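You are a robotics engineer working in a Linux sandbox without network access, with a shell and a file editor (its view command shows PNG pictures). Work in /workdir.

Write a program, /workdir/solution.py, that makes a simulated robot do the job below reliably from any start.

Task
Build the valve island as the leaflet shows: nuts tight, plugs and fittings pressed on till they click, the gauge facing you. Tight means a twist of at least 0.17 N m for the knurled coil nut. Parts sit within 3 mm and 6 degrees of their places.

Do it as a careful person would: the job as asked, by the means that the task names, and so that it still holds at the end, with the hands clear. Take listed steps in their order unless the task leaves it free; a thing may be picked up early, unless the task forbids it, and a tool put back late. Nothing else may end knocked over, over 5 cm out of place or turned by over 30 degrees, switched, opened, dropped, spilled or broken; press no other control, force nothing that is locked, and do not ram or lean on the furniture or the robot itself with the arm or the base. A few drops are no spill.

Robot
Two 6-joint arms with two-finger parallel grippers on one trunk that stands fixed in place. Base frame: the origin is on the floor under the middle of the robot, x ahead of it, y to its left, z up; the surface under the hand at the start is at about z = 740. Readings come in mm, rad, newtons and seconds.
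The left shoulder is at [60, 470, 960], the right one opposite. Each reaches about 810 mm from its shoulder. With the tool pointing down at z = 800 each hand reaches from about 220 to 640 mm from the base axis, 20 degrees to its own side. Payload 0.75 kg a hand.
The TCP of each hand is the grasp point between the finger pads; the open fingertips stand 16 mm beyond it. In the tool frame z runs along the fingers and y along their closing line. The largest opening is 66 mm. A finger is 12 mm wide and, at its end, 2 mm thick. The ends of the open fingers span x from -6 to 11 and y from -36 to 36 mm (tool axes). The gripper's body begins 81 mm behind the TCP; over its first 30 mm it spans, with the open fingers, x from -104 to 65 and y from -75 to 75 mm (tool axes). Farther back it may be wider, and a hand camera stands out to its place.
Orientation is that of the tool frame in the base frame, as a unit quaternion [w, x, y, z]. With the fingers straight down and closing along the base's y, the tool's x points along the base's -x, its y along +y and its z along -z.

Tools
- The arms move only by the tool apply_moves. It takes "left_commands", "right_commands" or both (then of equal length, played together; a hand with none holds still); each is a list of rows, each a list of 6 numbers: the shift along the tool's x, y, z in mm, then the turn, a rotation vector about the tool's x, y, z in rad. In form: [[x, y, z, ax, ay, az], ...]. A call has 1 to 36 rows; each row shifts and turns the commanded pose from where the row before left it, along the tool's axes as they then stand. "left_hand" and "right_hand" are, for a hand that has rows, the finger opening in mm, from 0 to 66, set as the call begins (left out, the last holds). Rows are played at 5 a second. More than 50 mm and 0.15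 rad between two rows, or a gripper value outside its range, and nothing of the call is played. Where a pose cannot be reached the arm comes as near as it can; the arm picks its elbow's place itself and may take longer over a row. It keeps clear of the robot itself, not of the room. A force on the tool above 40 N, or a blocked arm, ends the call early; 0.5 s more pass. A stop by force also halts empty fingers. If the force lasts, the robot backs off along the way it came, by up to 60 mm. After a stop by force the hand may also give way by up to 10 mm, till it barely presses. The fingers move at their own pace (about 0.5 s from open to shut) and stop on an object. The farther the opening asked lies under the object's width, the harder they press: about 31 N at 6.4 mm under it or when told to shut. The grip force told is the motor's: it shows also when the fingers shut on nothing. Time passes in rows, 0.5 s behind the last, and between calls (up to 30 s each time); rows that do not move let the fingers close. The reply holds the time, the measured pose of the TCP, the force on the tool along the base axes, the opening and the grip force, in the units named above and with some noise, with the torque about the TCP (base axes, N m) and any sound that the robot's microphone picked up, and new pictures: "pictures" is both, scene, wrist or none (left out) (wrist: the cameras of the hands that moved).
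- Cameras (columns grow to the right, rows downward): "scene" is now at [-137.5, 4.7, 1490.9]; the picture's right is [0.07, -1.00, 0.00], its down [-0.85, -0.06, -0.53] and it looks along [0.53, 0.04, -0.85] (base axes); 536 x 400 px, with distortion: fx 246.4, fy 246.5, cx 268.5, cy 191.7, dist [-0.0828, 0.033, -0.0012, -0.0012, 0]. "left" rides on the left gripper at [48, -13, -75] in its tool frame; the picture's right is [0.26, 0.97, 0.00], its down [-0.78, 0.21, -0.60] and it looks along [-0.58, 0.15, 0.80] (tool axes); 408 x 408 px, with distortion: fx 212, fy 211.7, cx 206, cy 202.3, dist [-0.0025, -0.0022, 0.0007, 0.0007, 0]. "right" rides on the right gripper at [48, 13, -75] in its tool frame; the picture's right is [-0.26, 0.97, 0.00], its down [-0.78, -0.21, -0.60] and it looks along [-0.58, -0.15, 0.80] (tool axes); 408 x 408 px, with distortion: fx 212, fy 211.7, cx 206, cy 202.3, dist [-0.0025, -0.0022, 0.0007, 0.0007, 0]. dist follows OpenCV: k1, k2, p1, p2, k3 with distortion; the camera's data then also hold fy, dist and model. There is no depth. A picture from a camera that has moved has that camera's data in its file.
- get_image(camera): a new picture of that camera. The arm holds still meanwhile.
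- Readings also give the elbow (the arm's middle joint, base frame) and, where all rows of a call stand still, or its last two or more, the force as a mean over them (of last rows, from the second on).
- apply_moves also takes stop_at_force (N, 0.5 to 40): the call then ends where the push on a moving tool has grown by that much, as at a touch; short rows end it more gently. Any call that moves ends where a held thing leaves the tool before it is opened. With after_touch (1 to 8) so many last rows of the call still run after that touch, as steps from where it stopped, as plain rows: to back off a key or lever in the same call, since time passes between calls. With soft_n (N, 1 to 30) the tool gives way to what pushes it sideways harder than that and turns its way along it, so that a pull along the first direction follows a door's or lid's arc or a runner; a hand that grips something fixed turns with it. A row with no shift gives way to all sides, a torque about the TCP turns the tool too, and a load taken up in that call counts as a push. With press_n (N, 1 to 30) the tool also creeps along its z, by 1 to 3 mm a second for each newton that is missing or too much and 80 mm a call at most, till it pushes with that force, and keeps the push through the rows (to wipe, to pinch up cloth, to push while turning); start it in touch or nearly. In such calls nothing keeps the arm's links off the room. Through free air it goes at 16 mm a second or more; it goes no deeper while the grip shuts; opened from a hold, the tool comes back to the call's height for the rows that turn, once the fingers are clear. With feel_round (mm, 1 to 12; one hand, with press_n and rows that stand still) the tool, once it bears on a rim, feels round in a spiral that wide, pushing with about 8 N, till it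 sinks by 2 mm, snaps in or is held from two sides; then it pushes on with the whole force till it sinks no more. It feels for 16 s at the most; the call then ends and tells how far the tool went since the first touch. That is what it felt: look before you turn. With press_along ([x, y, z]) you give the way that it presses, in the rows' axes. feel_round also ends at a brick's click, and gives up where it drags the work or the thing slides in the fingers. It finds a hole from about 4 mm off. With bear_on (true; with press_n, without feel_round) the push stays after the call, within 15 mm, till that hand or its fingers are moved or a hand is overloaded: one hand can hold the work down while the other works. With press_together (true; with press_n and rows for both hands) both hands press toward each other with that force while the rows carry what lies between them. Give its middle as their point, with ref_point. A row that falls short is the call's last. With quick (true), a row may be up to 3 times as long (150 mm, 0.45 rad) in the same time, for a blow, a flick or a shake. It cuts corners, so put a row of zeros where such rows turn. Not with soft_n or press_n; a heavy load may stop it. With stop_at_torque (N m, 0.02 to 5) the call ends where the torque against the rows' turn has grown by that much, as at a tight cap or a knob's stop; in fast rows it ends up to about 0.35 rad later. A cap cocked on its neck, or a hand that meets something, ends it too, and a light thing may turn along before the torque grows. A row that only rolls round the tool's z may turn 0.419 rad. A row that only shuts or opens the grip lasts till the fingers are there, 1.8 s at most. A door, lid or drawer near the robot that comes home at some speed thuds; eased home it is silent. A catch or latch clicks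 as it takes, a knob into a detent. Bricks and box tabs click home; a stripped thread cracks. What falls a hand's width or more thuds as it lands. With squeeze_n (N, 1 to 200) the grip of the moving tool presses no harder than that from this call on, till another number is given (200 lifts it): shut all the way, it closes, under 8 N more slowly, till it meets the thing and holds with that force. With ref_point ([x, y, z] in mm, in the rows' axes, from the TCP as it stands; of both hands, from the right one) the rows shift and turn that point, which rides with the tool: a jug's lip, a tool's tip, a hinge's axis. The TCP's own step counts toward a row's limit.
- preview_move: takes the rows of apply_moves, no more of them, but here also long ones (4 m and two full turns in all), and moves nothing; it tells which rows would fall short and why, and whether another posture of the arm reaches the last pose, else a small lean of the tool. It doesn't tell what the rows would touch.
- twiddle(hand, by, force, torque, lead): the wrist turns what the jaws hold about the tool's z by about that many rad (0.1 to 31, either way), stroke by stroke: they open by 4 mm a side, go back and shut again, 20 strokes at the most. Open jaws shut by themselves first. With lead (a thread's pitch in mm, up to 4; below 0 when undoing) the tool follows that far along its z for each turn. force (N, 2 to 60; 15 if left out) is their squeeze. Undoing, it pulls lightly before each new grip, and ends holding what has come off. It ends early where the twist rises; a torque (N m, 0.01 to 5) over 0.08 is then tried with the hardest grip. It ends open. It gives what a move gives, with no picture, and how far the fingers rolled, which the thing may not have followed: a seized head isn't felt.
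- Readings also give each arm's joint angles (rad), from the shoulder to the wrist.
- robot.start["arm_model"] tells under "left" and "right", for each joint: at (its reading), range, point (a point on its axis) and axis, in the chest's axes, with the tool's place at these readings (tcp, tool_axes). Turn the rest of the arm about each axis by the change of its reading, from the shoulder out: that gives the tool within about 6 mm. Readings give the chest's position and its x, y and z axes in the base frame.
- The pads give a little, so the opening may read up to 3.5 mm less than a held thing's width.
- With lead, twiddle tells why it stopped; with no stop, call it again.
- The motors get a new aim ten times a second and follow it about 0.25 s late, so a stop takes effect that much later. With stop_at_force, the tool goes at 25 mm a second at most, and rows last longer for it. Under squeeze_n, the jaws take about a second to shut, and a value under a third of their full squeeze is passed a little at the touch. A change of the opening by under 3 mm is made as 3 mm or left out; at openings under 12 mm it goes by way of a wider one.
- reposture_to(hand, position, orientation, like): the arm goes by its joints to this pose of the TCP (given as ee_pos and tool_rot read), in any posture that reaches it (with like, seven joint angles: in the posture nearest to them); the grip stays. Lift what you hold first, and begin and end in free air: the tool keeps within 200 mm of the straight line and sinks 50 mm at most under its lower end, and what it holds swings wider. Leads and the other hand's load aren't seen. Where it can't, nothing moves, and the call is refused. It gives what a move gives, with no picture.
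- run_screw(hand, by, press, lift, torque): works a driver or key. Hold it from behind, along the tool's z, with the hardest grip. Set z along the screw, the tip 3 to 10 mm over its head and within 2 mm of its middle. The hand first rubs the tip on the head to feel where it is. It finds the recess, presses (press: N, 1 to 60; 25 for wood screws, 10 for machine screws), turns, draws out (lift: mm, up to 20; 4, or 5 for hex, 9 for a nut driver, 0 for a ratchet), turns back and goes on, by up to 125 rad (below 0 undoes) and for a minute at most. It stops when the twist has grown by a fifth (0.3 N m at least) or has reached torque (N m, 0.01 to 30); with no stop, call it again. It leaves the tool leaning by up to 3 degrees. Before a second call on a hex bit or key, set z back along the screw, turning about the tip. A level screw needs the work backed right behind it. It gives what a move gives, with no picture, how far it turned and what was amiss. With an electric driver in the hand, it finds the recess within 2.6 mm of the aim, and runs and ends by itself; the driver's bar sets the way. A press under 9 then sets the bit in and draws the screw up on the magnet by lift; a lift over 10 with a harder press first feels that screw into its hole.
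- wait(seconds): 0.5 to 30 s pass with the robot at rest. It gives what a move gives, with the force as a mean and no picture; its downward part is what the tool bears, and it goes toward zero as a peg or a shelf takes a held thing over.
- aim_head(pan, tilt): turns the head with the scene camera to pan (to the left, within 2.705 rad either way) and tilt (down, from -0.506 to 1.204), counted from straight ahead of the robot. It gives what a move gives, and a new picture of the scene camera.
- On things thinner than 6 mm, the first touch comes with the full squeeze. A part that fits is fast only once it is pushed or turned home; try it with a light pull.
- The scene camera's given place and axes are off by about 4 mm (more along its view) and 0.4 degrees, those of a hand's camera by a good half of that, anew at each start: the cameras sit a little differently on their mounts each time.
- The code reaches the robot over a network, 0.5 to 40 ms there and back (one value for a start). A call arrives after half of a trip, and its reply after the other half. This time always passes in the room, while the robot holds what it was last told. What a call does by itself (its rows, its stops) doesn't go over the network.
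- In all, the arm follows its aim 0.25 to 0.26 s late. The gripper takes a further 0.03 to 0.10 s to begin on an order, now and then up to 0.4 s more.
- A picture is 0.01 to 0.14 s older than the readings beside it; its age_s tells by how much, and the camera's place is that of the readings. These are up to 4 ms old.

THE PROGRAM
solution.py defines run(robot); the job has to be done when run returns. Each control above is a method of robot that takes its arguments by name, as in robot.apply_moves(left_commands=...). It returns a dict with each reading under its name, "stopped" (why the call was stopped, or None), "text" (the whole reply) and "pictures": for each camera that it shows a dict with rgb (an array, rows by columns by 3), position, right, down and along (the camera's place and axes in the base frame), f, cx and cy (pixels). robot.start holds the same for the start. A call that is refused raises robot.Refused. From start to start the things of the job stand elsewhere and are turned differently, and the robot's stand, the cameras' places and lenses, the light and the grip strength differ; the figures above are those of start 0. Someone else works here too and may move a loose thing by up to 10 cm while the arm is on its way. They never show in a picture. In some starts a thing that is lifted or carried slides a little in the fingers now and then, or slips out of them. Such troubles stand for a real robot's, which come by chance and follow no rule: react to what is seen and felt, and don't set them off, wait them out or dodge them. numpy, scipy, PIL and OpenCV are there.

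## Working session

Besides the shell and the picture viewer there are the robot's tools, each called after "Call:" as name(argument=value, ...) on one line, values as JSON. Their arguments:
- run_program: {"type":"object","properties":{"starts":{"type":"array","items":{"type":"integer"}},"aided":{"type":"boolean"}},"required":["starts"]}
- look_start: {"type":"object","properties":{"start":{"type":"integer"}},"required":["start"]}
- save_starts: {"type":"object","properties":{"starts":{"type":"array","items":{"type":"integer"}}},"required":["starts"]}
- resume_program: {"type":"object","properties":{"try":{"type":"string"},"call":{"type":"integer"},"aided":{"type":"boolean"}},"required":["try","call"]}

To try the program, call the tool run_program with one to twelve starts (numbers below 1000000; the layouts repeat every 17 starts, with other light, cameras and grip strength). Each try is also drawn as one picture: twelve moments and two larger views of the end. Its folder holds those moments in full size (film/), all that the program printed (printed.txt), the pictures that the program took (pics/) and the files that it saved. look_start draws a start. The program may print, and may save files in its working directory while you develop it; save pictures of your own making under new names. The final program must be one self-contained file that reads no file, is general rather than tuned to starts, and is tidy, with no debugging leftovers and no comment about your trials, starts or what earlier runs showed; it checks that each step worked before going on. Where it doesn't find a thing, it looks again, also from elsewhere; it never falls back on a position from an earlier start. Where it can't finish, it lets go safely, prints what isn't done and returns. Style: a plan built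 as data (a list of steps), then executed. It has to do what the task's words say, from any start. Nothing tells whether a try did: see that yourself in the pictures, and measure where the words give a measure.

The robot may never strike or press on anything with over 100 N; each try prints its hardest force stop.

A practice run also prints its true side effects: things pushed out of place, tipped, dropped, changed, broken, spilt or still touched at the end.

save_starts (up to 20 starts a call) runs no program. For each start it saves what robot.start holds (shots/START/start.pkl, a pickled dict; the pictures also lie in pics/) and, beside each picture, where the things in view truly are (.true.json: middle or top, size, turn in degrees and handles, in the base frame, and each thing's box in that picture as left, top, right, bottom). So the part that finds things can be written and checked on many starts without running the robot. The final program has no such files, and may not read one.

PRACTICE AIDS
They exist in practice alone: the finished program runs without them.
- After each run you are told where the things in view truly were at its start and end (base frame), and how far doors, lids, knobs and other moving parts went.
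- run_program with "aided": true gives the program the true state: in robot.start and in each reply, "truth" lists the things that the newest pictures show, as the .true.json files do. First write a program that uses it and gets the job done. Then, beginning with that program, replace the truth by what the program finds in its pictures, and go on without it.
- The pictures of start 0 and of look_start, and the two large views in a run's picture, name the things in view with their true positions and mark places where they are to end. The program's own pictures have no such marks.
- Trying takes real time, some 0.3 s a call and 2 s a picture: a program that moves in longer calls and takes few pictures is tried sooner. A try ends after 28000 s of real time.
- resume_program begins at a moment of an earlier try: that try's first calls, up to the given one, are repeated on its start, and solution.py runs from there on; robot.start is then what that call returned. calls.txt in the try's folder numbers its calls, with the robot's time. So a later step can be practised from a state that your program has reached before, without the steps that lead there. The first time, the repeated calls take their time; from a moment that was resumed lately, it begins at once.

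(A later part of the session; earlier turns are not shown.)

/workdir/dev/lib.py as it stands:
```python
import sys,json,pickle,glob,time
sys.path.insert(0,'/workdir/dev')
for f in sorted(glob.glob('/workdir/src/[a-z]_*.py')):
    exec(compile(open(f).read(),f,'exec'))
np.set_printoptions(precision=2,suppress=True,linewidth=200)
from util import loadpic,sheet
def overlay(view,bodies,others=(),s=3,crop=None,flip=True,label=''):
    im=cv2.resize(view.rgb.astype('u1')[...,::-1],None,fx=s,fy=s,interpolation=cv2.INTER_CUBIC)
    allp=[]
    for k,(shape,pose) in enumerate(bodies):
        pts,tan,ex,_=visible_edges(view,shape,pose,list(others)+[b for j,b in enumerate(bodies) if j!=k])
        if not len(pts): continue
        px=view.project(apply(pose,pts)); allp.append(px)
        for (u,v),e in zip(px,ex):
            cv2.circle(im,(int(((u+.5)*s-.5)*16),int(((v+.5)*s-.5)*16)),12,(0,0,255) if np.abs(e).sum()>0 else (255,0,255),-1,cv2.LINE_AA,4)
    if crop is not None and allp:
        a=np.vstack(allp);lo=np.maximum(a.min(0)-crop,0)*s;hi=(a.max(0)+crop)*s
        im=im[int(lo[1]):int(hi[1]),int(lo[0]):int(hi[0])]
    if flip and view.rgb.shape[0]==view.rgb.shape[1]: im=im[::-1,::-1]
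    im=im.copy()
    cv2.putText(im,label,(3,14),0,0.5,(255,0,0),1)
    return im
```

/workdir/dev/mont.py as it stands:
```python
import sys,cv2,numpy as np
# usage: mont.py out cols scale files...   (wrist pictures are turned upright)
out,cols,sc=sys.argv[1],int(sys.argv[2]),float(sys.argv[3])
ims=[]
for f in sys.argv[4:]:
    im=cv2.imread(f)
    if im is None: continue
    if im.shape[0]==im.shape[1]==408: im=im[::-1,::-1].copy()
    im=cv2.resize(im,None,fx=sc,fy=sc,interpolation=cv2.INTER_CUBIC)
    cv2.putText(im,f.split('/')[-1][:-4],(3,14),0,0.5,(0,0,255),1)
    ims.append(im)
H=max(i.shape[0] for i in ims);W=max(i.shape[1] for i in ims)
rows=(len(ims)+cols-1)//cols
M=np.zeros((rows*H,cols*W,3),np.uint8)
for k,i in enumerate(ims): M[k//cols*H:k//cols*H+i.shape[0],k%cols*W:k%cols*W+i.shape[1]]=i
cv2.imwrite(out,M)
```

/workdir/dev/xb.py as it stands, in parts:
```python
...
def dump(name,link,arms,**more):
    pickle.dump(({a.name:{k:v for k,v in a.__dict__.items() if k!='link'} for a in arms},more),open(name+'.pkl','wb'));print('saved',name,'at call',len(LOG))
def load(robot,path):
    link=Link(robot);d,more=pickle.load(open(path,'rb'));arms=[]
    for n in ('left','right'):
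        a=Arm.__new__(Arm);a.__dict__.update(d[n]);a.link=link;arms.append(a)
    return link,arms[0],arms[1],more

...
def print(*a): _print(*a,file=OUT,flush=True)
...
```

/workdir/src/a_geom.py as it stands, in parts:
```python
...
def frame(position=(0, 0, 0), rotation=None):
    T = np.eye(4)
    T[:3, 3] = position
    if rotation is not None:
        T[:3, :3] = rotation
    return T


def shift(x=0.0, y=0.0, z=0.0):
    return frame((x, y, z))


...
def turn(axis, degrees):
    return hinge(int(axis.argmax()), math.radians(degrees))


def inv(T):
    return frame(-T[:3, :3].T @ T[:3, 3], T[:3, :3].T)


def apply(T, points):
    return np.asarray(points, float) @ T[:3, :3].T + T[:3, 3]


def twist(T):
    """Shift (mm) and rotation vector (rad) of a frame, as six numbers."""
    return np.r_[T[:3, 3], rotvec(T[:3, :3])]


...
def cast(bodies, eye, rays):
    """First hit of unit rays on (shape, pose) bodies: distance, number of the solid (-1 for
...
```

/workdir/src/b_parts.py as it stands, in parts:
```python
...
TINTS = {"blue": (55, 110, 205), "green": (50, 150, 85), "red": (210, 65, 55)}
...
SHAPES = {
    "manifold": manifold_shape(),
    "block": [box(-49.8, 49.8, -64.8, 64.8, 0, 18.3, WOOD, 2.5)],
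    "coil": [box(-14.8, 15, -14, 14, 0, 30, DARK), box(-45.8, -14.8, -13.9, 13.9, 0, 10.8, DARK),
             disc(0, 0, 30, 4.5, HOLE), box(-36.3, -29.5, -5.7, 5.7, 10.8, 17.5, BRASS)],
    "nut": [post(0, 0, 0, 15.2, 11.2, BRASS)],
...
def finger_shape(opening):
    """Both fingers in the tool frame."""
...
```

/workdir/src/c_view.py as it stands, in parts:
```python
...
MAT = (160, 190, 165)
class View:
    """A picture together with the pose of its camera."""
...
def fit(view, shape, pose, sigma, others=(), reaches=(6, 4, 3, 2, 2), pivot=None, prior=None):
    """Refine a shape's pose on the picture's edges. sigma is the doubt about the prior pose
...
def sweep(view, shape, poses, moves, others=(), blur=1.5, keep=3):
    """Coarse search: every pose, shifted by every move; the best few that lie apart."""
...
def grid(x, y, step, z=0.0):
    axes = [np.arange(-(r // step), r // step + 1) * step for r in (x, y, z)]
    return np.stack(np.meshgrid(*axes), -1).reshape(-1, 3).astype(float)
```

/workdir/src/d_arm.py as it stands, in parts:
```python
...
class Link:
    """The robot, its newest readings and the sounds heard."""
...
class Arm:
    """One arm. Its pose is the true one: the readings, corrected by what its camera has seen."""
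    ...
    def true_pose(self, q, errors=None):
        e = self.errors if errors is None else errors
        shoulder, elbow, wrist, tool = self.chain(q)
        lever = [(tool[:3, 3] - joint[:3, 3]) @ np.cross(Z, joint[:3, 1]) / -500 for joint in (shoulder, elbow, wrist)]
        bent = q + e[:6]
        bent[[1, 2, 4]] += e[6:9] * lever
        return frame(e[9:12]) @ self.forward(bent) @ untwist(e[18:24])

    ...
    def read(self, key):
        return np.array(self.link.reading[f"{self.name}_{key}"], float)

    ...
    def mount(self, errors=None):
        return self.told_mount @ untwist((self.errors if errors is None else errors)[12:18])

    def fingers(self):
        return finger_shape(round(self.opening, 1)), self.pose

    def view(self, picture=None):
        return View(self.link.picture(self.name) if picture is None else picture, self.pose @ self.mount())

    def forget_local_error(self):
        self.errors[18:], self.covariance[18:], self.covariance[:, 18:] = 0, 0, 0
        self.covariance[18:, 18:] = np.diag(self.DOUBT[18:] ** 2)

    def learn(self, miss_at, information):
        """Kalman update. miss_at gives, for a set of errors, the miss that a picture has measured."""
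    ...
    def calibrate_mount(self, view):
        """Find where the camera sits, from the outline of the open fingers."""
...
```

Call:
run_program(starts=[0,1,2,3,4,5,6,7,8], aided=true)

```text
start 0: the program ran to its end; ended at 53 s after 27 calls; force stops 0; side effects: none; picture: runs/021_start0/film.png
truly, at the start (base frame, mm): blue valve middle [379.0, 102.0, 753.0], turned -88.0 degrees; solenoid coil middle [624.0, 258.0, 755.0], turned -58.0 degrees; green valve middle [394.0, 237.0, 753.0], turned -106.0 degrees; solenoid coil middle [471.0, 71.0, 755.0], turned -78.0 degrees; red valve middle [377.0, 147.0, 753.0], turned -90.0 degrees; solenoid coil middle [585.0, 139.0, 755.0], turned -113.0 degrees; knurled coil nut middle [397.0, -220.0, 748.0], turned 121.0 degrees; coil plug middle [464.0, -199.0, 754.0], turned -125.0 degrees; knurled coil nut middle [477.0, -314.0, 748.0], turned 72.0 degrees; coil plug middle [527.0, -311.0, 754.0], turned -113.0 degrees; knurled coil nut middle [445.0, -249.0, 748.0], turned 88.0 degrees; coil plug middle [499.0, -247.0, 754.0], turned -75.0 degrees; bronze silencer middle [605.0, -250.0, 770.0], turned -68.0 degrees; bronze silencer middle [631.0, -315.0, 770.0], turned -68.0 degrees; stem elbow middle [660.0, -235.0, 765.0], turned -68.0 degrees; pressure gauge middle [683.0, -294.0, 778.0], turned -68.0 degrees
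truly, at the end (base frame, mm): blue valve middle [379.0, 102.0, 753.0], turned -88.0 degrees; solenoid coil middle [624.0, 258.0, 755.0], turned -58.0 degrees; green valve middle [394.0, 237.0, 753.0], turned -106.0 degrees; solenoid coil middle [471.0, 71.0, 755.0], turned -78.0 degrees; red valve middle [377.0, 147.0, 753.0], turned -90.0 degrees; solenoid coil middle [585.0, 139.0, 755.0], turned -113.0 degrees; knurled coil nut middle [397.0, -220.0, 748.0], turned 121.0 degrees; coil plug middle [464.0, -199.0, 754.0], turned -125.0 degrees; knurled coil nut middle [477.0, -314.0, 748.0], turned 72.0 degrees; coil plug middle [527.0, -311.0, 754.0], turned -113.0 degrees; knurled coil nut middle [445.0, -249.0, 748.0], turned 88.0 degrees; coil plug middle [499.0, -247.0, 754.0], turned -75.0 degrees; bronze silencer middle [605.0, -250.0, 770.0], turned -68.0 degrees; bronze silencer middle [631.0, -315.0, 770.0], turned -68.0 degrees; stem elbow middle [660.0, -235.0, 765.0], turned -68.0 degrees; pressure gauge middle [683.0, -294.0, 778.0], turned -68.0 degrees

start 1: the program ran to its end; ended at 52 s after 27 calls; force stops 0; side effects: none; picture: runs/021_start1/film.png
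truly, at the start (base frame, mm): blue valve middle [479.0, 92.0, 753.0], turned -80.0 degrees; solenoid coil middle [474.0, 220.0, 755.0], turned -80.0 degrees; green valve middle [445.0, 284.0, 753.0], turned -108.0 degrees; solenoid coil middle [658.0, 199.0, 755.0], turned -123.0 degrees; red valve middle [363.0, 74.0, 753.0], turned -112.0 degrees; solenoid coil middle [565.0, 182.0, 755.0], turned -72.0 degrees; knurled coil nut middle [472.0, -158.0, 748.0], turned 124.0 degrees; coil plug middle [407.0, -117.0, 754.0], turned -52.0 degrees; knurled coil nut middle [432.0, -252.0, 748.0], turned 54.0 degrees; coil plug middle [483.0, -305.0, 754.0], turned -85.0 degrees; knurled coil nut middle [407.0, -354.0, 748.0], turned 116.0 degrees; coil plug middle [517.0, -249.0, 754.0], turned -80.0 degrees; bronze silencer middle [599.0, -267.0, 770.0], turned -69.0 degrees; bronze silencer middle [624.0, -332.0, 770.0], turned -69.0 degrees; stem elbow middle [654.0, -253.0, 765.0], turned -69.0 degrees; pressure gauge middle [676.0, -313.0, 778.0], turned -69.0 degrees
truly, at the end (base frame, mm): blue valve middle [479.0, 92.0, 753.0], turned -80.0 degrees; solenoid coil middle [474.0, 220.0, 755.0], turned -80.0 degrees; green valve middle [445.0, 284.0, 753.0], turned -108.0 degrees; solenoid coil middle [658.0, 199.0, 755.0], turned -123.0 degrees; red valve middle [363.0, 74.0, 753.0], turned -112.0 degrees; solenoid coil middle [565.0, 182.0, 755.0], turned -72.0 degrees; knurled coil nut middle [472.0, -158.0, 748.0], turned 124.0 degrees; coil plug middle [407.0, -117.0, 754.0], turned -52.0 degrees; knurled coil nut middle [432.0, -252.0, 748.0], turned 54.0 degrees; coil plug middle [483.0, -305.0, 754.0], turned -85.0 degrees; knurled coil nut middle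 [407.0, -354.0, 748.0], turned 116.0 degrees; coil plug middle [517.0, -249.0, 754.0], turned -80.0 degrees; bronze silencer middle [599.0, -267.0, 770.0], turned -69.0 degrees; bronze silencer middle [624.0, -332.0, 770.0], turned -69.0 degrees; stem elbow middle [654.0, -253.0, 765.0], turned -69.0 degrees; pressure gauge middle [676.0, -313.0, 778.0], turned -69.0 degrees

start 2: the program ran to its end; ended at 52 s after 27 calls; force stops 0; side effects: none; picture: runs/021_start2/film.png
truly, at the start (base frame, mm): blue valve middle [419.0, 15.0, 753.0], turned -58.0 degrees; solenoid coil middle [527.0, 276.0, 755.0], turned -90.0 degrees; green valve middle [389.0, 201.0, 753.0], turned -118.0 degrees; solenoid coil middle [605.0, 221.0, 755.0], turned -75.0 degrees; red valve middle [516.0, 142.0, 753.0], turned -86.0 degrees; solenoid coil middle [632.0, 133.0, 755.0], turned -102.0 degrees; knurled coil nut middle [394.0, -216.0, 748.0], turned 88.0 degrees; coil plug middle [486.0, -152.0, 754.0], turned -125.0 degrees; knurled coil nut middle [403.0, -320.0, 748.0], turned 118.0 degrees; coil plug middle [555.0, -302.0, 754.0], turned -80.0 degrees; knurled coil nut middle [475.0, -272.0, 748.0], turned 98.0 degrees; coil plug middle [468.0, -365.0, 754.0], turned -104.0 degrees; bronze silencer middle [612.0, -246.0, 770.0], turned -89.0 degrees; bronze silencer middle [613.0, -316.0, 770.0], turned -89.0 degrees; stem elbow middle [668.0, -252.0, 765.0], turned -89.0 degrees; pressure gauge middle [669.0, -315.0, 778.0], turned -89.0 degrees
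truly, at the end (base frame, mm): blue valve middle [419.0, 15.0, 753.0], turned -58.0 degrees; solenoid coil middle [527.0, 276.0, 755.0], turned -90.0 degrees; green valve middle [389.0, 201.0, 753.0], turned -118.0 degrees; solenoid coil middle [605.0, 221.0, 755.0], turned -75.0 degrees; red valve middle [516.0, 142.0, 753.0], turned -86.0 degrees; solenoid coil middle [632.0, 133.0, 755.0], turned -102.0 degrees; knurled coil nut middle [394.0, -216.0, 748.0], turned 88.0 degrees; coil plug middle [486.0, -152.0, 754.0], turned -125.0 degrees; knurled coil nut middle [403.0, -320.0, 748.0], turned 118.0 degrees; coil plug middle [555.0, -302.0, 754.0], turned -80.0 degrees; knurled coil nut middle [475.0, -272.0, 748.0], turned 98.0 degrees; coil plug middle [468.0, -365.0, 754.0], turned -104.0 degrees; bronze silencer middle [612.0, -246.0, 770.0], turned -89.0 degrees; bronze silencer middle [613.0, -316.0, 770.0], turned -89.0 degrees; stem elbow middle [668.0, -252.0, 765.0], turned -89.0 degrees; pressure gauge middle [669.0, -315.0, 778.0], turned -89.0 degrees

start 3: the program ran to its end; ended at 52 s after 27 calls; force stops 0; side effects: none; picture: runs/021_start3/film.png
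truly, at the start (base frame, mm): blue valve middle [383.0, 26.0, 753.0], turned -115.0 degrees; solenoid coil middle [689.0, 267.0, 755.0], turned -82.0 degrees; green valve middle [468.0, 277.0, 753.0], turned -51.0 degrees; solenoid coil middle [456.0, 115.0, 755.0], turned -74.0 degrees; red valve middle [406.0, 195.0, 753.0], turned -94.0 degrees; solenoid coil middle [547.0, 165.0, 755.0], turned -100.0 degrees; knurled coil nut middle [484.0, -156.0, 748.0], turned 126.0 degrees; coil plug middle [503.0, -238.0, 754.0], turned -84.0 degrees; knurled coil nut middle [404.0, -191.0, 748.0], turned 69.0 degrees; coil plug middle [568.0, -267.0, 754.0], turned -103.0 degrees; knurled coil nut middle [470.0, -318.0, 748.0], turned 117.0 degrees; coil plug middle [563.0, -358.0, 754.0], turned -55.0 degrees; bronze silencer middle [650.0, -256.0, 770.0], turned -102.0 degrees; bronze silencer middle [636.0, -324.0, 770.0], turned -102.0 degrees; stem elbow middle [704.0, -274.0, 765.0], turned -102.0 degrees; pressure gauge middle [690.0, -336.0, 778.0], turned -102.0 degrees
truly, at the end (base frame, mm): blue valve middle [383.0, 26.0, 753.0], turned -115.0 degrees; solenoid coil middle [689.0, 267.0, 755.0], turned -82.0 degrees; green valve middle [468.0, 277.0, 753.0], turned -51.0 degrees; solenoid coil middle [456.0, 115.0, 755.0], turned -74.0 degrees; red valve middle [406.0, 195.0, 753.0], turned -94.0 degrees; solenoid coil middle [547.0, 165.0, 755.0], turned -100.0 degrees; knurled coil nut middle [484.0, -156.0, 748.0], turned 126.0 degrees; coil plug middle [503.0, -238.0, 754.0], turned -84.0 degrees; knurled coil nut middle [404.0, -191.0, 748.0], turned 69.0 degrees; coil plug middle [568.0, -267.0, 754.0], turned -103.0 degrees; knurled coil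 nut middle [470.0, -318.0, 748.0], turned 117.0 degrees; coil plug middle [563.0, -358.0, 754.0], turned -55.0 degrees; bronze silencer middle [650.0, -256.0, 770.0], turned -102.0 degrees; bronze silencer middle [636.0, -324.0, 770.0], turned -102.0 degrees; stem elbow middle [704.0, -274.0, 765.0], turned -102.0 degrees; pressure gauge middle [690.0, -336.0, 778.0], turned -102.0 degrees

start 4: the program ran to its end; ended at 52 s after 27 calls; force stops 0; side effects: none; picture: runs/021_start4/film.png
truly, at the start (base frame, mm): blue valve middle [374.0, 10.0, 753.0], turned -128.0 degrees; solenoid coil middle [591.0, 266.0, 755.0], turned -89.0 degrees; green valve middle [503.0, 253.0, 753.0], turned -68.0 degrees; solenoid coil middle [508.0, 173.0, 755.0], turned -102.0 degrees; red valve middle [455.0, 107.0, 753.0], turned -123.0 degrees; solenoid coil middle [623.0, 109.0, 755.0], turned -96.0 degrees; knurled coil nut middle [418.0, -127.0, 748.0], turned 110.0 degrees; coil plug middle [491.0, -116.0, 754.0], turned -75.0 degrees; knurled coil nut middle [331.0, -194.0, 748.0], turned 72.0 degrees; coil plug middle [431.0, -287.0, 754.0], turned -97.0 degrees; knurled coil nut middle [434.0, -229.0, 748.0], turned 86.0 degrees; coil plug middle [469.0, -334.0, 754.0], turned -104.0 degrees; bronze silencer middle [593.0, -284.0, 770.0], turned -76.0 degrees; bronze silencer middle [610.0, -352.0, 770.0], turned -76.0 degrees; stem elbow middle [649.0, -277.0, 765.0], turned -76.0 degrees; pressure gauge middle [664.0, -338.0, 778.0], turned -76.0 degrees
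truly, at the end (base frame, mm): blue valve middle [374.0, 10.0, 753.0], turned -128.0 degrees; solenoid coil middle [591.0, 266.0, 755.0], turned -89.0 degrees; green valve middle [503.0, 253.0, 753.0], turned -68.0 degrees; solenoid coil middle [508.0, 173.0, 755.0], turned -102.0 degrees; red valve middle [455.0, 107.0, 753.0], turned -123.0 degrees; solenoid coil middle [623.0, 109.0, 755.0], turned -96.0 degrees; knurled coil nut middle [418.0, -127.0, 748.0], turned 110.0 degrees; coil plug middle [491.0, -116.0, 754.0], turned -75.0 degrees; knurled coil nut middle [331.0, -194.0, 748.0], turned 72.0 degrees; coil plug middle [431.0, -287.0, 754.0], turned -97.0 degrees; knurled coil nut middle [434.0, -229.0, 748.0], turned 86.0 degrees; coil plug middle [469.0, -334.0, 754.0], turned -104.0 degrees; bronze silencer middle [593.0, -284.0, 770.0], turned -76.0 degrees; bronze silencer middle [610.0, -352.0, 770.0], turned -76.0 degrees; stem elbow middle [649.0, -277.0, 765.0], turned -76.0 degrees; pressure gauge middle [664.0, -338.0, 778.0], turned -76.0 degrees

start 5: the program ran to its end; ended at 53 s after 27 calls; force stops 0; side effects: none; picture: runs/021_start5/film.png
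truly, at the start (base frame, mm): blue valve middle [459.0, 32.0, 753.0], turned -69.0 degrees; solenoid coil middle [490.0, 156.0, 755.0], turned -94.0 degrees; green valve middle [428.0, 271.0, 753.0], turned -73.0 degrees; solenoid coil middle [573.0, 197.0, 755.0], turned -98.0 degrees; red valve middle [383.0, 186.0, 753.0], turned -59.0 degrees; solenoid coil middle [656.0, 132.0, 755.0], turned -61.0 degrees; knurled coil nut middle [376.0, -116.0, 748.0], turned 70.0 degrees; coil plug middle [475.0, -119.0, 754.0], turned -102.0 degrees; knurled coil nut middle [482.0, -242.0, 748.0], turned 77.0 degrees; coil plug middle [401.0, -268.0, 754.0], turned -91.0 degrees; knurled coil nut middle [433.0, -349.0, 748.0], turned 109.0 degrees; coil plug middle [491.0, -351.0, 754.0], turned -71.0 degrees; bronze silencer middle [656.0, -246.0, 770.0], turned -124.0 degrees; bronze silencer middle [617.0, -305.0, 770.0], turned -124.0 degrees; stem elbow middle [699.0, -283.0, 765.0], turned -124.0 degrees; pressure gauge middle [663.0, -336.0, 778.0], turned -124.0 degrees
truly, at the end (base frame, mm): blue valve middle [459.0, 32.0, 753.0], turned -69.0 degrees; solenoid coil middle [490.0, 156.0, 755.0], turned -94.0 degrees; green valve middle [428.0, 271.0, 753.0], turned -73.0 degrees; solenoid coil middle [573.0, 197.0, 755.0], turned -98.0 degrees; red valve middle [383.0, 186.0, 753.0], turned -59.0 degrees; solenoid coil middle [656.0, 132.0, 755.0], turned -61.0 degrees; knurled coil nut middle [376.0, -116.0, 748.0], turned 70.0 degrees; coil plug middle [475.0, -119.0, 754.0], turned -102.0 degrees; knurled coil nut middle [482.0, -242.0, 748.0], turned 77.0 degrees; coil plug middle [401.0, -268.0, 754.0], turned -91.0 degrees; knurled coil nut middle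 [433.0, -349.0, 748.0], turned 109.0 degrees; coil plug middle [491.0, -351.0, 754.0], turned -71.0 degrees; bronze silencer middle [656.0, -246.0, 770.0], turned -124.0 degrees; bronze silencer middle [617.0, -305.0, 770.0], turned -124.0 degrees; stem elbow middle [699.0, -283.0, 765.0], turned -124.0 degrees; pressure gauge middle [663.0, -336.0, 778.0], turned -124.0 degrees

start 6: the program ran to its end; ended at 52 s after 27 calls; force stops 0; side effects: none; picture: runs/021_start6/film.png
truly, at the start (base frame, mm): blue valve middle [449.0, 54.0, 753.0], turned -120.0 degrees; solenoid coil middle [624.0, 271.0, 755.0], turned -61.0 degrees; green valve middle [476.0, 256.0, 753.0], turned -106.0 degrees; solenoid coil middle [639.0, 197.0, 755.0], turned -111.0 degrees; red valve middle [371.0, 165.0, 753.0], turned -118.0 degrees; solenoid coil middle [668.0, 98.0, 755.0], turned -85.0 degrees; knurled coil nut middle [415.0, -223.0, 748.0], turned 95.0 degrees; coil plug middle [488.0, -228.0, 754.0], turned -116.0 degrees; knurled coil nut middle [452.0, -285.0, 748.0], turned 94.0 degrees; coil plug middle [511.0, -304.0, 754.0], turned -57.0 degrees; knurled coil nut middle [372.0, -282.0, 748.0], turned 127.0 degrees; coil plug middle [439.0, -370.0, 754.0], turned -84.0 degrees; bronze silencer middle [587.0, -273.0, 770.0], turned -91.0 degrees; bronze silencer middle [586.0, -343.0, 770.0], turned -91.0 degrees; stem elbow middle [643.0, -281.0, 765.0], turned -91.0 degrees; pressure gauge middle [642.0, -344.0, 778.0], turned -91.0 degrees
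truly, at the end (base frame, mm): blue valve middle [449.0, 54.0, 753.0], turned -120.0 degrees; solenoid coil middle [624.0, 271.0, 755.0], turned -61.0 degrees; green valve middle [476.0, 256.0, 753.0], turned -106.0 degrees; solenoid coil middle [639.0, 197.0, 755.0], turned -111.0 degrees; red valve middle [371.0, 165.0, 753.0], turned -118.0 degrees; solenoid coil middle [668.0, 98.0, 755.0], turned -85.0 degrees; knurled coil nut middle [415.0, -223.0, 748.0], turned 95.0 degrees; coil plug middle [488.0, -228.0, 754.0], turned -116.0 degrees; knurled coil nut middle [452.0, -285.0, 748.0], turned 94.0 degrees; coil plug middle [511.0, -304.0, 754.0], turned -57.0 degrees; knurled coil nut middle [372.0, -282.0, 748.0], turned 127.0 degrees; coil plug middle [439.0, -370.0, 754.0], turned -84.0 degrees; bronze silencer middle [587.0, -273.0, 770.0], turned -91.0 degrees; bronze silencer middle [586.0, -343.0, 770.0], turned -91.0 degrees; stem elbow middle [643.0, -281.0, 765.0], turned -91.0 degrees; pressure gauge middle [642.0, -344.0, 778.0], turned -91.0 degrees

start 7: the program ran to its end; ended at 52 s after 27 calls; force stops 0; side effects: none; picture: runs/021_start7/film.png
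truly, at the start (base frame, mm): blue valve middle [430.0, 25.0, 753.0], turned -83.0 degrees; solenoid coil middle [628.0, 265.0, 755.0], turned -72.0 degrees; green valve middle [382.0, 176.0, 753.0], turned -85.0 degrees; solenoid coil middle [612.0, 192.0, 755.0], turned -94.0 degrees; red valve middle [500.0, 217.0, 753.0], turned -96.0 degrees; solenoid coil middle [488.0, 115.0, 755.0], turned -70.0 degrees; knurled coil nut middle [480.0, -104.0, 748.0], turned 77.0 degrees; coil plug middle [488.0, -199.0, 754.0], turned -86.0 degrees; knurled coil nut middle [342.0, -260.0, 748.0], turned 102.0 degrees; coil plug middle [522.0, -252.0, 754.0], turned -100.0 degrees; knurled coil nut middle [381.0, -308.0, 748.0], turned 81.0 degrees; coil plug middle [465.0, -291.0, 754.0], turned -67.0 degrees; bronze silencer middle [607.0, -261.0, 770.0], turned -85.0 degrees; bronze silencer middle [614.0, -331.0, 770.0], turned -85.0 degrees; stem elbow middle [664.0, -263.0, 765.0], turned -85.0 degrees; pressure gauge middle [669.0, -326.0, 778.0], turned -85.0 degrees
truly, at the end (base frame, mm): blue valve middle [430.0, 25.0, 753.0], turned -83.0 degrees; solenoid coil middle [628.0, 265.0, 755.0], turned -72.0 degrees; green valve middle [382.0, 176.0, 753.0], turned -85.0 degrees; solenoid coil middle [612.0, 192.0, 755.0], turned -94.0 degrees; red valve middle [500.0, 217.0, 753.0], turned -96.0 degrees; solenoid coil middle [488.0, 115.0, 755.0], turned -70.0 degrees; knurled coil nut middle [480.0, -104.0, 748.0], turned 77.0 degrees; coil plug middle [488.0, -199.0, 754.0], turned -86.0 degrees; knurled coil nut middle [342.0, -260.0, 748.0], turned 102.0 degrees; coil plug middle [522.0, -252.0, 754.0], turned -100.0 degrees; knurled coil nut middle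 [381.0, -308.0, 748.0], turned 81.0 degrees; coil plug middle [465.0, -291.0, 754.0], turned -67.0 degrees; bronze silencer middle [607.0, -261.0, 770.0], turned -85.0 degrees; bronze silencer middle [614.0, -331.0, 770.0], turned -85.0 degrees; stem elbow middle [664.0, -263.0, 765.0], turned -85.0 degrees; pressure gauge middle [669.0, -326.0, 778.0], turned -85.0 degrees

start 8: the program ran to its end; ended at 52 s after 27 calls; force stops 0; side effects: none; picture: runs/021_start8/film.png
truly, at the start (base frame, mm): blue valve middle [364.0, 35.0, 753.0], turned -54.0 degrees; solenoid coil middle [555.0, 278.0, 755.0], turned -76.0 degrees; green valve middle [358.0, 142.0, 753.0], turned -111.0 degrees; solenoid coil middle [487.0, 212.0, 755.0], turned -120.0 degrees; red valve middle [465.0, 85.0, 753.0], turned -68.0 degrees; solenoid coil middle [613.0, 147.0, 755.0], turned -77.0 degrees; knurled coil nut middle [352.0, -140.0, 748.0], turned 128.0 degrees; coil plug middle [459.0, -149.0, 754.0], turned -116.0 degrees; knurled coil nut middle [469.0, -246.0, 748.0], turned 64.0 degrees; coil plug middle [451.0, -319.0, 754.0], turned -93.0 degrees; knurled coil nut middle [352.0, -349.0, 748.0], turned 92.0 degrees; coil plug middle [419.0, -249.0, 754.0], turned -69.0 degrees; bronze silencer middle [594.0, -273.0, 770.0], turned -65.0 degrees; bronze silencer middle [623.0, -336.0, 770.0], turned -65.0 degrees; stem elbow middle [647.0, -255.0, 765.0], turned -65.0 degrees; pressure gauge middle [674.0, -313.0, 778.0], turned -65.0 degrees
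truly, at the end (base frame, mm): blue valve middle [364.0, 35.0, 753.0], turned -54.0 degrees; solenoid coil middle [555.0, 278.0, 755.0], turned -76.0 degrees; green valve middle [358.0, 142.0, 753.0], turned -111.0 degrees; solenoid coil middle [487.0, 212.0, 755.0], turned -120.0 degrees; red valve middle [465.0, 85.0, 753.0], turned -68.0 degrees; solenoid coil middle [613.0, 147.0, 755.0], turned -77.0 degrees; knurled coil nut middle [352.0, -140.0, 748.0], turned 128.0 degrees; coil plug middle [459.0, -149.0, 754.0], turned -116.0 degrees; knurled coil nut middle [469.0, -246.0, 748.0], turned 64.0 degrees; coil plug middle [451.0, -319.0, 754.0], turned -93.0 degrees; knurled coil nut middle [352.0, -349.0, 748.0], turned 92.0 degrees; coil plug middle [419.0, -249.0, 754.0], turned -69.0 degrees; bronze silencer middle [594.0, -273.0, 770.0], turned -65.0 degrees; bronze silencer middle [623.0, -336.0, 770.0], turned -65.0 degrees; stem elbow middle [647.0, -255.0, 765.0], turned -65.0 degrees; pressure gauge middle [674.0, -313.0, 778.0], turned -65.0 degrees
```

```bash
cd /workdir; for s in 0 1 2 3 4 5 6 7 8; do echo $s; cut -c1-100 runs/021_start$s/out.txt; done
```

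```text
0
True [ 0.51  1.32  1.99 -0.    0.   -0.  ]
True [ 0.26  0.53  1.22  0.    0.   -0.  ]
  reg 0.9 900 [-0.33 -7.5   2.61  0.93 -3.46 -0.38] [0.42 0.37 0.43 0.13 0.22 0.13]
  reg 0.82 1184 [-0.81 -0.18  0.09  0.02  0.22 -0.23] [0.17 0.11 0.13 0.06 0.12 0.06]
  reg 0.91 1114 [ 0.91 -4.51 -2.5   1.02  1.66 -2.69] [0.38 0.35 0.39 0.13 0.2  0.11]
  reg 0.83 1219 [ 1.64 -0.93  0.66 -0.08  0.18 -0.06] [0.16 0.13 0.11 0.06 0.12 0.07]
1
True [-1.12  0.15 -1.3   0.    0.    0.  ]
True [ 1.62 -0.08 -0.47  0.    0.   -0.  ]
  reg 0.82 941 [ 4.14  2.98 -1.22  2.35  0.69 -2.33] [0.47 0.42 0.45 0.15 0.23 0.13]
  reg 0.78 1128 [-1.21 -1.92  0.38 -0.13 -0.11 -0.4 ] [0.21 0.13 0.14 0.06 0.14 0.07]
  reg 0.92 1082 [-1.28 -4.25 -1.19  2.85  2.75 -3.58] [0.34 0.35 0.38 0.12 0.18 0.11]
  reg 0.85 1256 [0.78 0.17 0.91 0.03 0.15 0.1 ] [0.17 0.13 0.12 0.06 0.12 0.07]
2
True [-1.37  1.42 -0.38  0.    0.   -0.  ]
True [-2.08 -1.48  0.54  0.    0.    0.  ]
  reg 0.83 945 [ 0.73  4.63 -3.79 -0.79  3.24 -0.77] [0.45 0.4  0.43 0.14 0.22 0.12]
  reg 0.82 1189 [ 0.89  0.2   0.5  -0.06  0.01 -0.2 ] [0.19 0.12 0.13 0.06 0.13 0.07]
  reg 0.86 965 [ 0.29  4.32  0.48 -1.42 -1.98  2.07] [0.4  0.39 0.46 0.14 0.22 0.13]
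  reg 0.83 1234 [ 0.02 -0.37  0.26  0.07  0.26  0.04] [0.16 0.13 0.12 0.06 0.12 0.07]
3
True [ 2.46  0.93 -1.29  0.    0.    0.  ]
True [0.79 0.47 4.32 0.   0.   0.  ]
  reg 0.87 932 [ 0.92 -2.17 -1.01  2.27 -1.65 -3.57] [0.48 0.4  0.48 0.14 0.24 0.12]
  reg 0.82 1206 [1.26 1.52 0.21 0.33 0.05 0.2 ] [0.19 0.12 0.14 0.06 0.13 0.07]
  reg 0.87 1036 [-0.2   3.45  1.02  0.12 -1.43  0.28] [0.36 0.36 0.42 0.13 0.21 0.12]
  reg 0.83 1246 [ 0.32 -0.94 -0.37 -0.06  0.21  0.15] [0.16 0.12 0.1  0.06 0.11 0.06]
4
True [-0.01  1.83 -3.53 -0.    0.    0.  ]
True [ 1.41  0.74  0.94 -0.    0.   -0.  ]
  reg 0.93 860 [-2.87 -6.99  2.    1.95 -2.55 -5.72] [0.46 0.39 0.44 0.14 0.23 0.11]
  reg 0.83 1226 [ 0.61 -0.15  0.08  0.11  0.11 -0.19] [0.2  0.12 0.13 0.06 0.13 0.06]
  reg 0.87 971 [-1.27  6.35  1.04 -1.62 -2.1   4.24] [0.41 0.37 0.45 0.14 0.23 0.12]
  reg 0.8 1194 [-0.2  -0.95 -0.4  -0.15  0.2   0.09] [0.17 0.13 0.11 0.06 0.13 0.07]
5
True [-0.47  0.32  0.8  -0.    0.    0.  ]
True [-0.38 -0.37 -2.68  0.    0.    0.  ]
  reg 0.9 982 [ 0.98  1.27 -2.24  1.77 -0.2  -1.94] [0.42 0.36 0.42 0.13 0.21 0.11]
  reg 0.82 1180 [ 0.72  0.59 -0.13  0.1   0.21 -0.02] [0.18 0.12 0.13 0.06 0.12 0.07]
  reg 0.9 1053 [-0.44 -0.18  0.39  0.13  1.07  1.07] [0.39 0.37 0.44 0.13 0.21 0.12]
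  reg 0.84 1252 [ 1.04 -0.44 -0.05 -0.12  0.22  0.2 ] [0.16 0.13 0.12 0.06 0.12 0.07]
6
True [-0.87 -0.51  2.36  0.    0.   -0.  ]
True [-0.   -1.37 -1.77  0.    0.    0.  ]
  reg 0.81 845 [ 0.77 -4.28  2.49  0.05 -1.33  1.49] [0.47 0.43 0.48 0.15 0.25 0.14]
  reg 0.8 1169 [-2.47 -1.99  0.93 -0.38  0.05 -0.51] [0.19 0.13 0.14 0.06 0.14 0.07]
  reg 0.88 944 [ 0.82  7.38  0.49 -2.28 -3.52  1.95] [0.44 0.41 0.5  0.14 0.24 0.13]
  reg 0.82 1214 [-0.4   0.36 -0.27  0.1   0.01  0.4 ] [0.16 0.13 0.12 0.06 0.12 0.07]
7
True [-0.6  -0.1  -4.17  0.    0.   -0.  ]
True [-3.65 -0.65 -2.18  0.   -0.    0.  ]
  reg 0.83 976 [ 3.7   9.1  -3.86  1.06  2.83  1.78] [0.47 0.39 0.42 0.13 0.23 0.12]
  reg 0.82 1204 [-0.18 -1.2   0.46 -0.14  0.11 -0.17] [0.2  0.12 0.14 0.06 0.13 0.07]
  reg 0.91 991 [-2.11  3.74  2.48  2.57 -0.32 -0.67] [0.39 0.38 0.45 0.14 0.21 0.13]
  reg 0.82 1239 [ 0.19 -0.2   0.48 -0.07  0.25  0.07] [0.16 0.13 0.12 0.06 0.12 0.07]
8
True [ 0.96 -0.15  3.14 -0.    0.    0.  ]
True [-0.46 -0.52 -2.79 -0.   -0.   -0.  ]
  reg 0.87 912 [ 0.41 -2.9   0.47  1.48 -1.4  -1.45] [0.4  0.39 0.44 0.14 0.21 0.13]
  reg 0.82 1212 [ 0.1  -0.34  0.38 -0.13  0.41 -0.22] [0.2  0.11 0.12 0.05 0.14 0.06]
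  reg 0.92 1031 [-0.35  1.51 -0.17 -0.3   0.18  0.18] [0.39 0.4  0.45 0.14 0.21 0.13]
  reg 0.81 1215 [ 0.43 -0.02  0.45 -0.02  0.11  0.31] [0.19 0.13 0.12 0.06 0.14 0.07]
```

```bash
cd /workdir && python dev/mont.py tmp/a.png 5 0.75 $(ls runs/021_start4/pics/0[0-9][1-9]_left.png runs/021_start4/pics/0[1-9]0_left.png 2>/dev/null| sort) $(ls runs/021_start4/pics/*_right.png | tail -5) && python - <<'E'
import cv2,glob,numpy as np
a=cv2.imread('tmp/a.png');b=cv2.imread(sorted(glob.glob('runs/021_start4/pics/*scene.png'))[-1])
b=cv2.resize(b[20:240],None,fx=a.shape[1]/536,fy=a.shape[1]/536,interpolation=cv2.INTER_CUBIC)
cv2.imwrite('tmp/a.png',np.vstack([a,b[:,:a.shape[1]]]))
E
```

```text
(no output)
```

View /workdir/tmp/a.png

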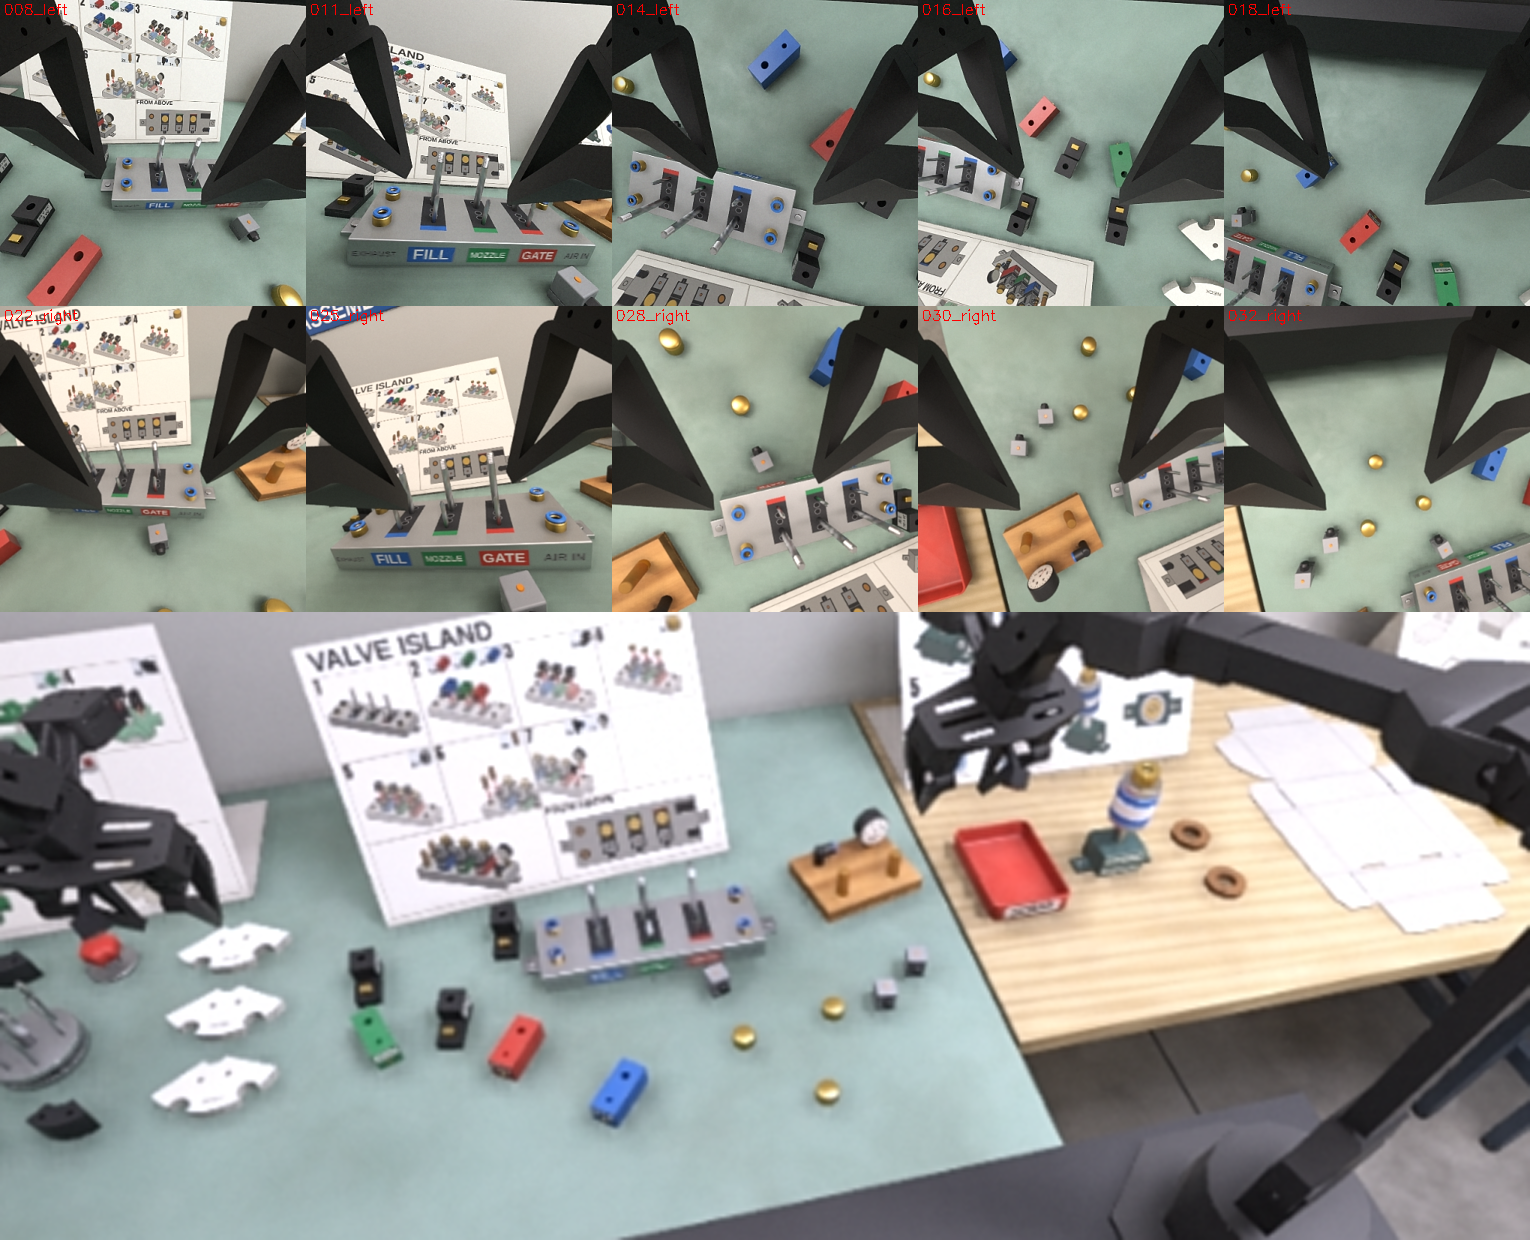

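```bash
cd /workdir && cat > dev/sv.py <<'E'
exec(open('/workdir/dev/lib.py').read())
M=shift(577,-52.7,767.6)
NAMES={'solenoid coil':('coil',15.5,0),'knurled coil nut':('nut',0,0),'coil plug':('plug',5,0),'bronze silencer':('silencer',0,0),'stem elbow':('elbow',0,6.75),'pressure gauge':('gauge',0,0),'fittings block':('block',0,0)}
NAMES.update({c+' valve':(c+' valve',14,0) for c in TINTS})
def truth(s):
    out={}
    for cam in ('scene','left','right'):
        for t in json.load(open(f'/workdir/shots/{s%17}/pics/000_{cam}.true.json'))['things']:
            if t['name'] in NAMES:
                k,dx,dy=NAMES[t['name']]
                out[k,tuple(t['centre'])]=shift(*t['centre'][:2],t['foot_top_z'][0])@turn(Z,t['yaw']+90)@shift(dx,dy)
    return [(k,p) for (k,_),p in out.items()]
def register(arm,view,others=(),first=False):
    others=[arm.fingers(),*others];S=SHAPES['manifold']
    pivot=frame(apply(view.pose,(0,0,130)))
    starts=[M]
    if first: starts=sweep(view,S,[pivot@turn(Z,a)@inv(pivot)@M for a in (-6,-3,0,3,6)],grid(24,24,2),others)
    s=max((fit(view,S,p,(10,10,10,4,4,4) if first else (3,3,3,1.5,1.5,1.5),others,(8,6,4,3,2,2) if first else (4,3,2,2),pivot,M) for p in starts),key=lambda f:f.count)
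    q=arm.joints;rel=inv(view.pose)@s.pose
    if s.share>.5:
        arm.forget_local_error()
        arm.learn(lambda e:twist(inv(pivot)@arm.true_pose(q,e)@arm.mount(e)@rel@inv(M)@pivot),s.information/4)
        view.pose=arm.pose@arm.mount()
    return s
def views(s):
    start,data=pickle.load(open(f'/workdir/runs/021_start{s}/survey.pkl','rb'))
    class Rb: pass
    Rb.start=start
    link=Link(Rb);arms=[Arm(link,n) for n in ('left','right')];out=[]
    for a in arms:
        link.reading=start;a.calibrate_mount(a.view(start['pictures'][a.name]))
        for k,(p,r) in enumerate(data[a.name]):
            link.reading=r;a.forget_local_error();v=a.view(p);register(a,v,first=k==0);out.append((p,v.pose,a.opening,a.pose))
    return data['scene'],out
if __name__=='__main__' and sys.argv[0].endswith('sv.py'):
    pickle.dump({s:views(s) for s in range(9)},open('/workdir/tmp/views.pkl','wb'))
E
time python dev/sv.py && cat > tmp/t.py <<'E'
exec(open('/workdir/dev/sv.py').read())
V=pickle.load(open('tmp/views.pkl','rb'))
acc={}
for s in range(9):
    tr=truth(s);bodies=[(SHAPES[k],p) for k,p in tr]+[(SHAPES['manifold'],M)]
    line=[]
    for p,pose,op,tool in V[s][1]+[(V[s][0],None,66,shift(z=-1000))]:
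        v=View(p,pose);h,w=v.rgb.shape[:2]
        px=np.stack(np.meshgrid(np.arange(0,w,2),np.arange(0,h,2)),-1).reshape(-1,2).astype(float)
        rays=v.rays(px);b=bodies+[(finger_shape(op),tool)]
        d,st,n=cast(b,v.pose[:3,3],rays)
        col=v.soft[::2,::2].reshape(-1,3)
        g=v.pose[:3,3]+rays*((740-v.pose[2,3])/np.minimum(rays[:,2:],-1e-3))
        m=(st<0)&(g[:,0]>260)&(g[:,0]<650)&(abs(g[:,1]+30)<350)
        mat=np.median(col[m],0);line.append(mat.astype(int))
        names=[(k,i) for k,_ in tr+[('manifold',0)] for i in range(len(SHAPES[k]))]
        for j,nm in enumerate(names):
            if (st==j).sum()>12 and nm[1]==0: acc.setdefault(nm+(pose is None,),[]).append(np.median(np.log(col[st==j]+10)-np.log(mat+10),0))
    print(s,*line)
for k,a in sorted(acc.items()):
    a=np.array(a);l=a.mean(1,keepdims=True);c=a-l
    print(k,len(a),'lum',np.percentile(l,[3,50,97]),'chroma',np.median(c,0),c.std(0),'rgb',(np.exp(np.median(a,0))*(np.array(MAT)+10)-10).astype(int))
E
python tmp/t.py
```

```text
0 [127 144 131] [109 125 111] [170 192 176] [148 167 153] [169 190 173] [160 173 155] [119 131 115] [182 195 175] [202 215 195] [195 210 190] [183 203 182]
1 [137 157 144] [123 143 129] [149 171 157] [153 175 162] [157 179 166] [136 155 137] [114 133 117] [143 160 143] [154 173 154] [159 181 161] [167 188 169]
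2 [131 154 144] [111 130 121] [167 192 183] [180 207 196] [175 201 190] [135 151 137] [107 122 109] [164 181 164] [177 196 178] [180 201 183] [159 178 164]
3 [104 124 119] [ 95 115 111] [139 164 160] [149 176 171] [149 175 170] [117 141 138] [ 92 114 110] [155 184 180] [166 198 194] [182 216 212] [159 190 186]
4 [141 160 147] [107 124 113] [134 152 141] [157 178 166] [137 156 144] [156 167 148] [118 130 114] [164 175 156] [156 167 149] [175 189 169] [168 189 189]
5 [118 142 131] [113 137 125] [154 181 168] [152 179 167] [149 175 163] [160 185 170] [116 138 126] [158 183 168] [176 203 187] [173 201 186] [140 162 151]
6 [172 191 174] [145 163 146] [165 183 167] [200 222 203] [196 218 199] [155 167 149] [118 130 114] [146 158 140] [162 173 154] [150 163 146] [158 191 183]
7 [122 140 129] [116 133 121] [158 178 166] [167 188 175] [164 186 173] [155 179 168] [114 135 125] [162 186 176] [156 180 170] [149 174 165] [156 181 168]
8 [106 131 124] [ 88 110 103] [116 143 137] [126 155 148] [113 139 132] [123 150 138] [100 123 114] [122 145 137] [138 164 155] [150 181 171] [148 158 139]
('blue valve', 0, False) 52 lum [-1.01 -0.28 -0.02] chroma [-0.32 -0.07  0.41] [0.07 0.02 0.06] rgb [ 81 133 186]
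('blue valve', 0, True) 9 lum [-0.33 -0.29 -0.27] chroma [-0.31 -0.06  0.38] [0.02 0.02 0.03] rgb [ 81 129 181]
('coil', 0, False) 115 lum [-1.34 -0.86 -0.41] chroma [ 0.05 -0.06  0.01] [0.02 0.02 0.01] rgb [65 69 64]
('coil', 0, True) 25 lum [-1.01 -0.92 -0.54] chroma [ 0.03 -0.04  0.01] [0.02 0.02 0.01] rgb [60 67 60]
('elbow', 0, False) 31 lum [-1.32 -1.08 -0.85] chroma [ 0.22 -0.06 -0.15] [0.05 0.02 0.04] rgb [62 53 41]
('gauge', 0, False) 19 lum [-0.98 -0.87 -0.53] chroma [ 0.06 -0.06 -0.  ] [0.07 0.02 0.06] rgb [65 69 63]
('gauge', 0, True) 5 lum [-0.63 -0.59 -0.31] chroma [ 0.03 -0.02 -0.01] [0.08 0.01 0.08] rgb [96 98 85]
('green valve', 0, False) 20 lum [-0.73 -0.33 -0.24] chroma [-0.19  0.22 -0.03] [0.04 0.04 0.01] rgb [ 90 168 112]
('green valve', 0, True) 9 lum [-0.49 -0.41 -0.33] chroma [-0.2   0.23 -0.02] [0.04 0.03 0.01] rgb [ 80 154 104]
('manifold', 0, False) 90 lum [-0.11  0.08  0.18] chroma [ 0.06 -0.06 -0.  ] [0.01 0.   0.01] rgb [185 193 180]
('manifold', 0, True) 9 lum [-0.14 -0.08 -0.05] chroma [ 0.06 -0.06  0.  ] [0.01 0.   0.  ] rgb [156 165 152]
('nut', 0, False) 86 lum [-0.74 -0.21 -0.02] chroma [ 0.33  0.07 -0.4 ] [0.03 0.02 0.04] rgb [181 163  84]
('nut', 0, True) 11 lum [-0.26 -0.15 -0.06] chroma [ 0.21  0.05 -0.24] [0.04 0.02 0.05] rgb [164 171 111]
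('plug', 0, False) 104 lum [-0.81  0.01  0.2 ] chroma [ 0.04 -0.06  0.01] [0.01 0.01 0.01] rgb [170 180 167]
('plug', 0, True) 16 lum [-0.38 -0.08  0.06] chroma [ 0.03 -0.03  0.01] [0.03 0.02 0.02] rgb [148 168 151]
('red valve', 0, False) 34 lum [-0.91 -0.32 -0.06] chroma [ 0.55 -0.27 -0.28] [0.08 0.03 0.05] rgb [216  98  83]
('red valve', 0, True) 9 lum [-0.42 -0.37 -0.35] chroma [ 0.54 -0.26 -0.28] [0.04 0.02 0.02] rgb [189  96  80]
('silencer', 0, False) 59 lum [-0.73 -0.58 -0.4 ] chroma [ 0.55  0.03 -0.58] [0.05 0.02 0.07] rgb [155 106  45]
real	0m30.109s
user	0m29.765s
sys	0m0.920s
```

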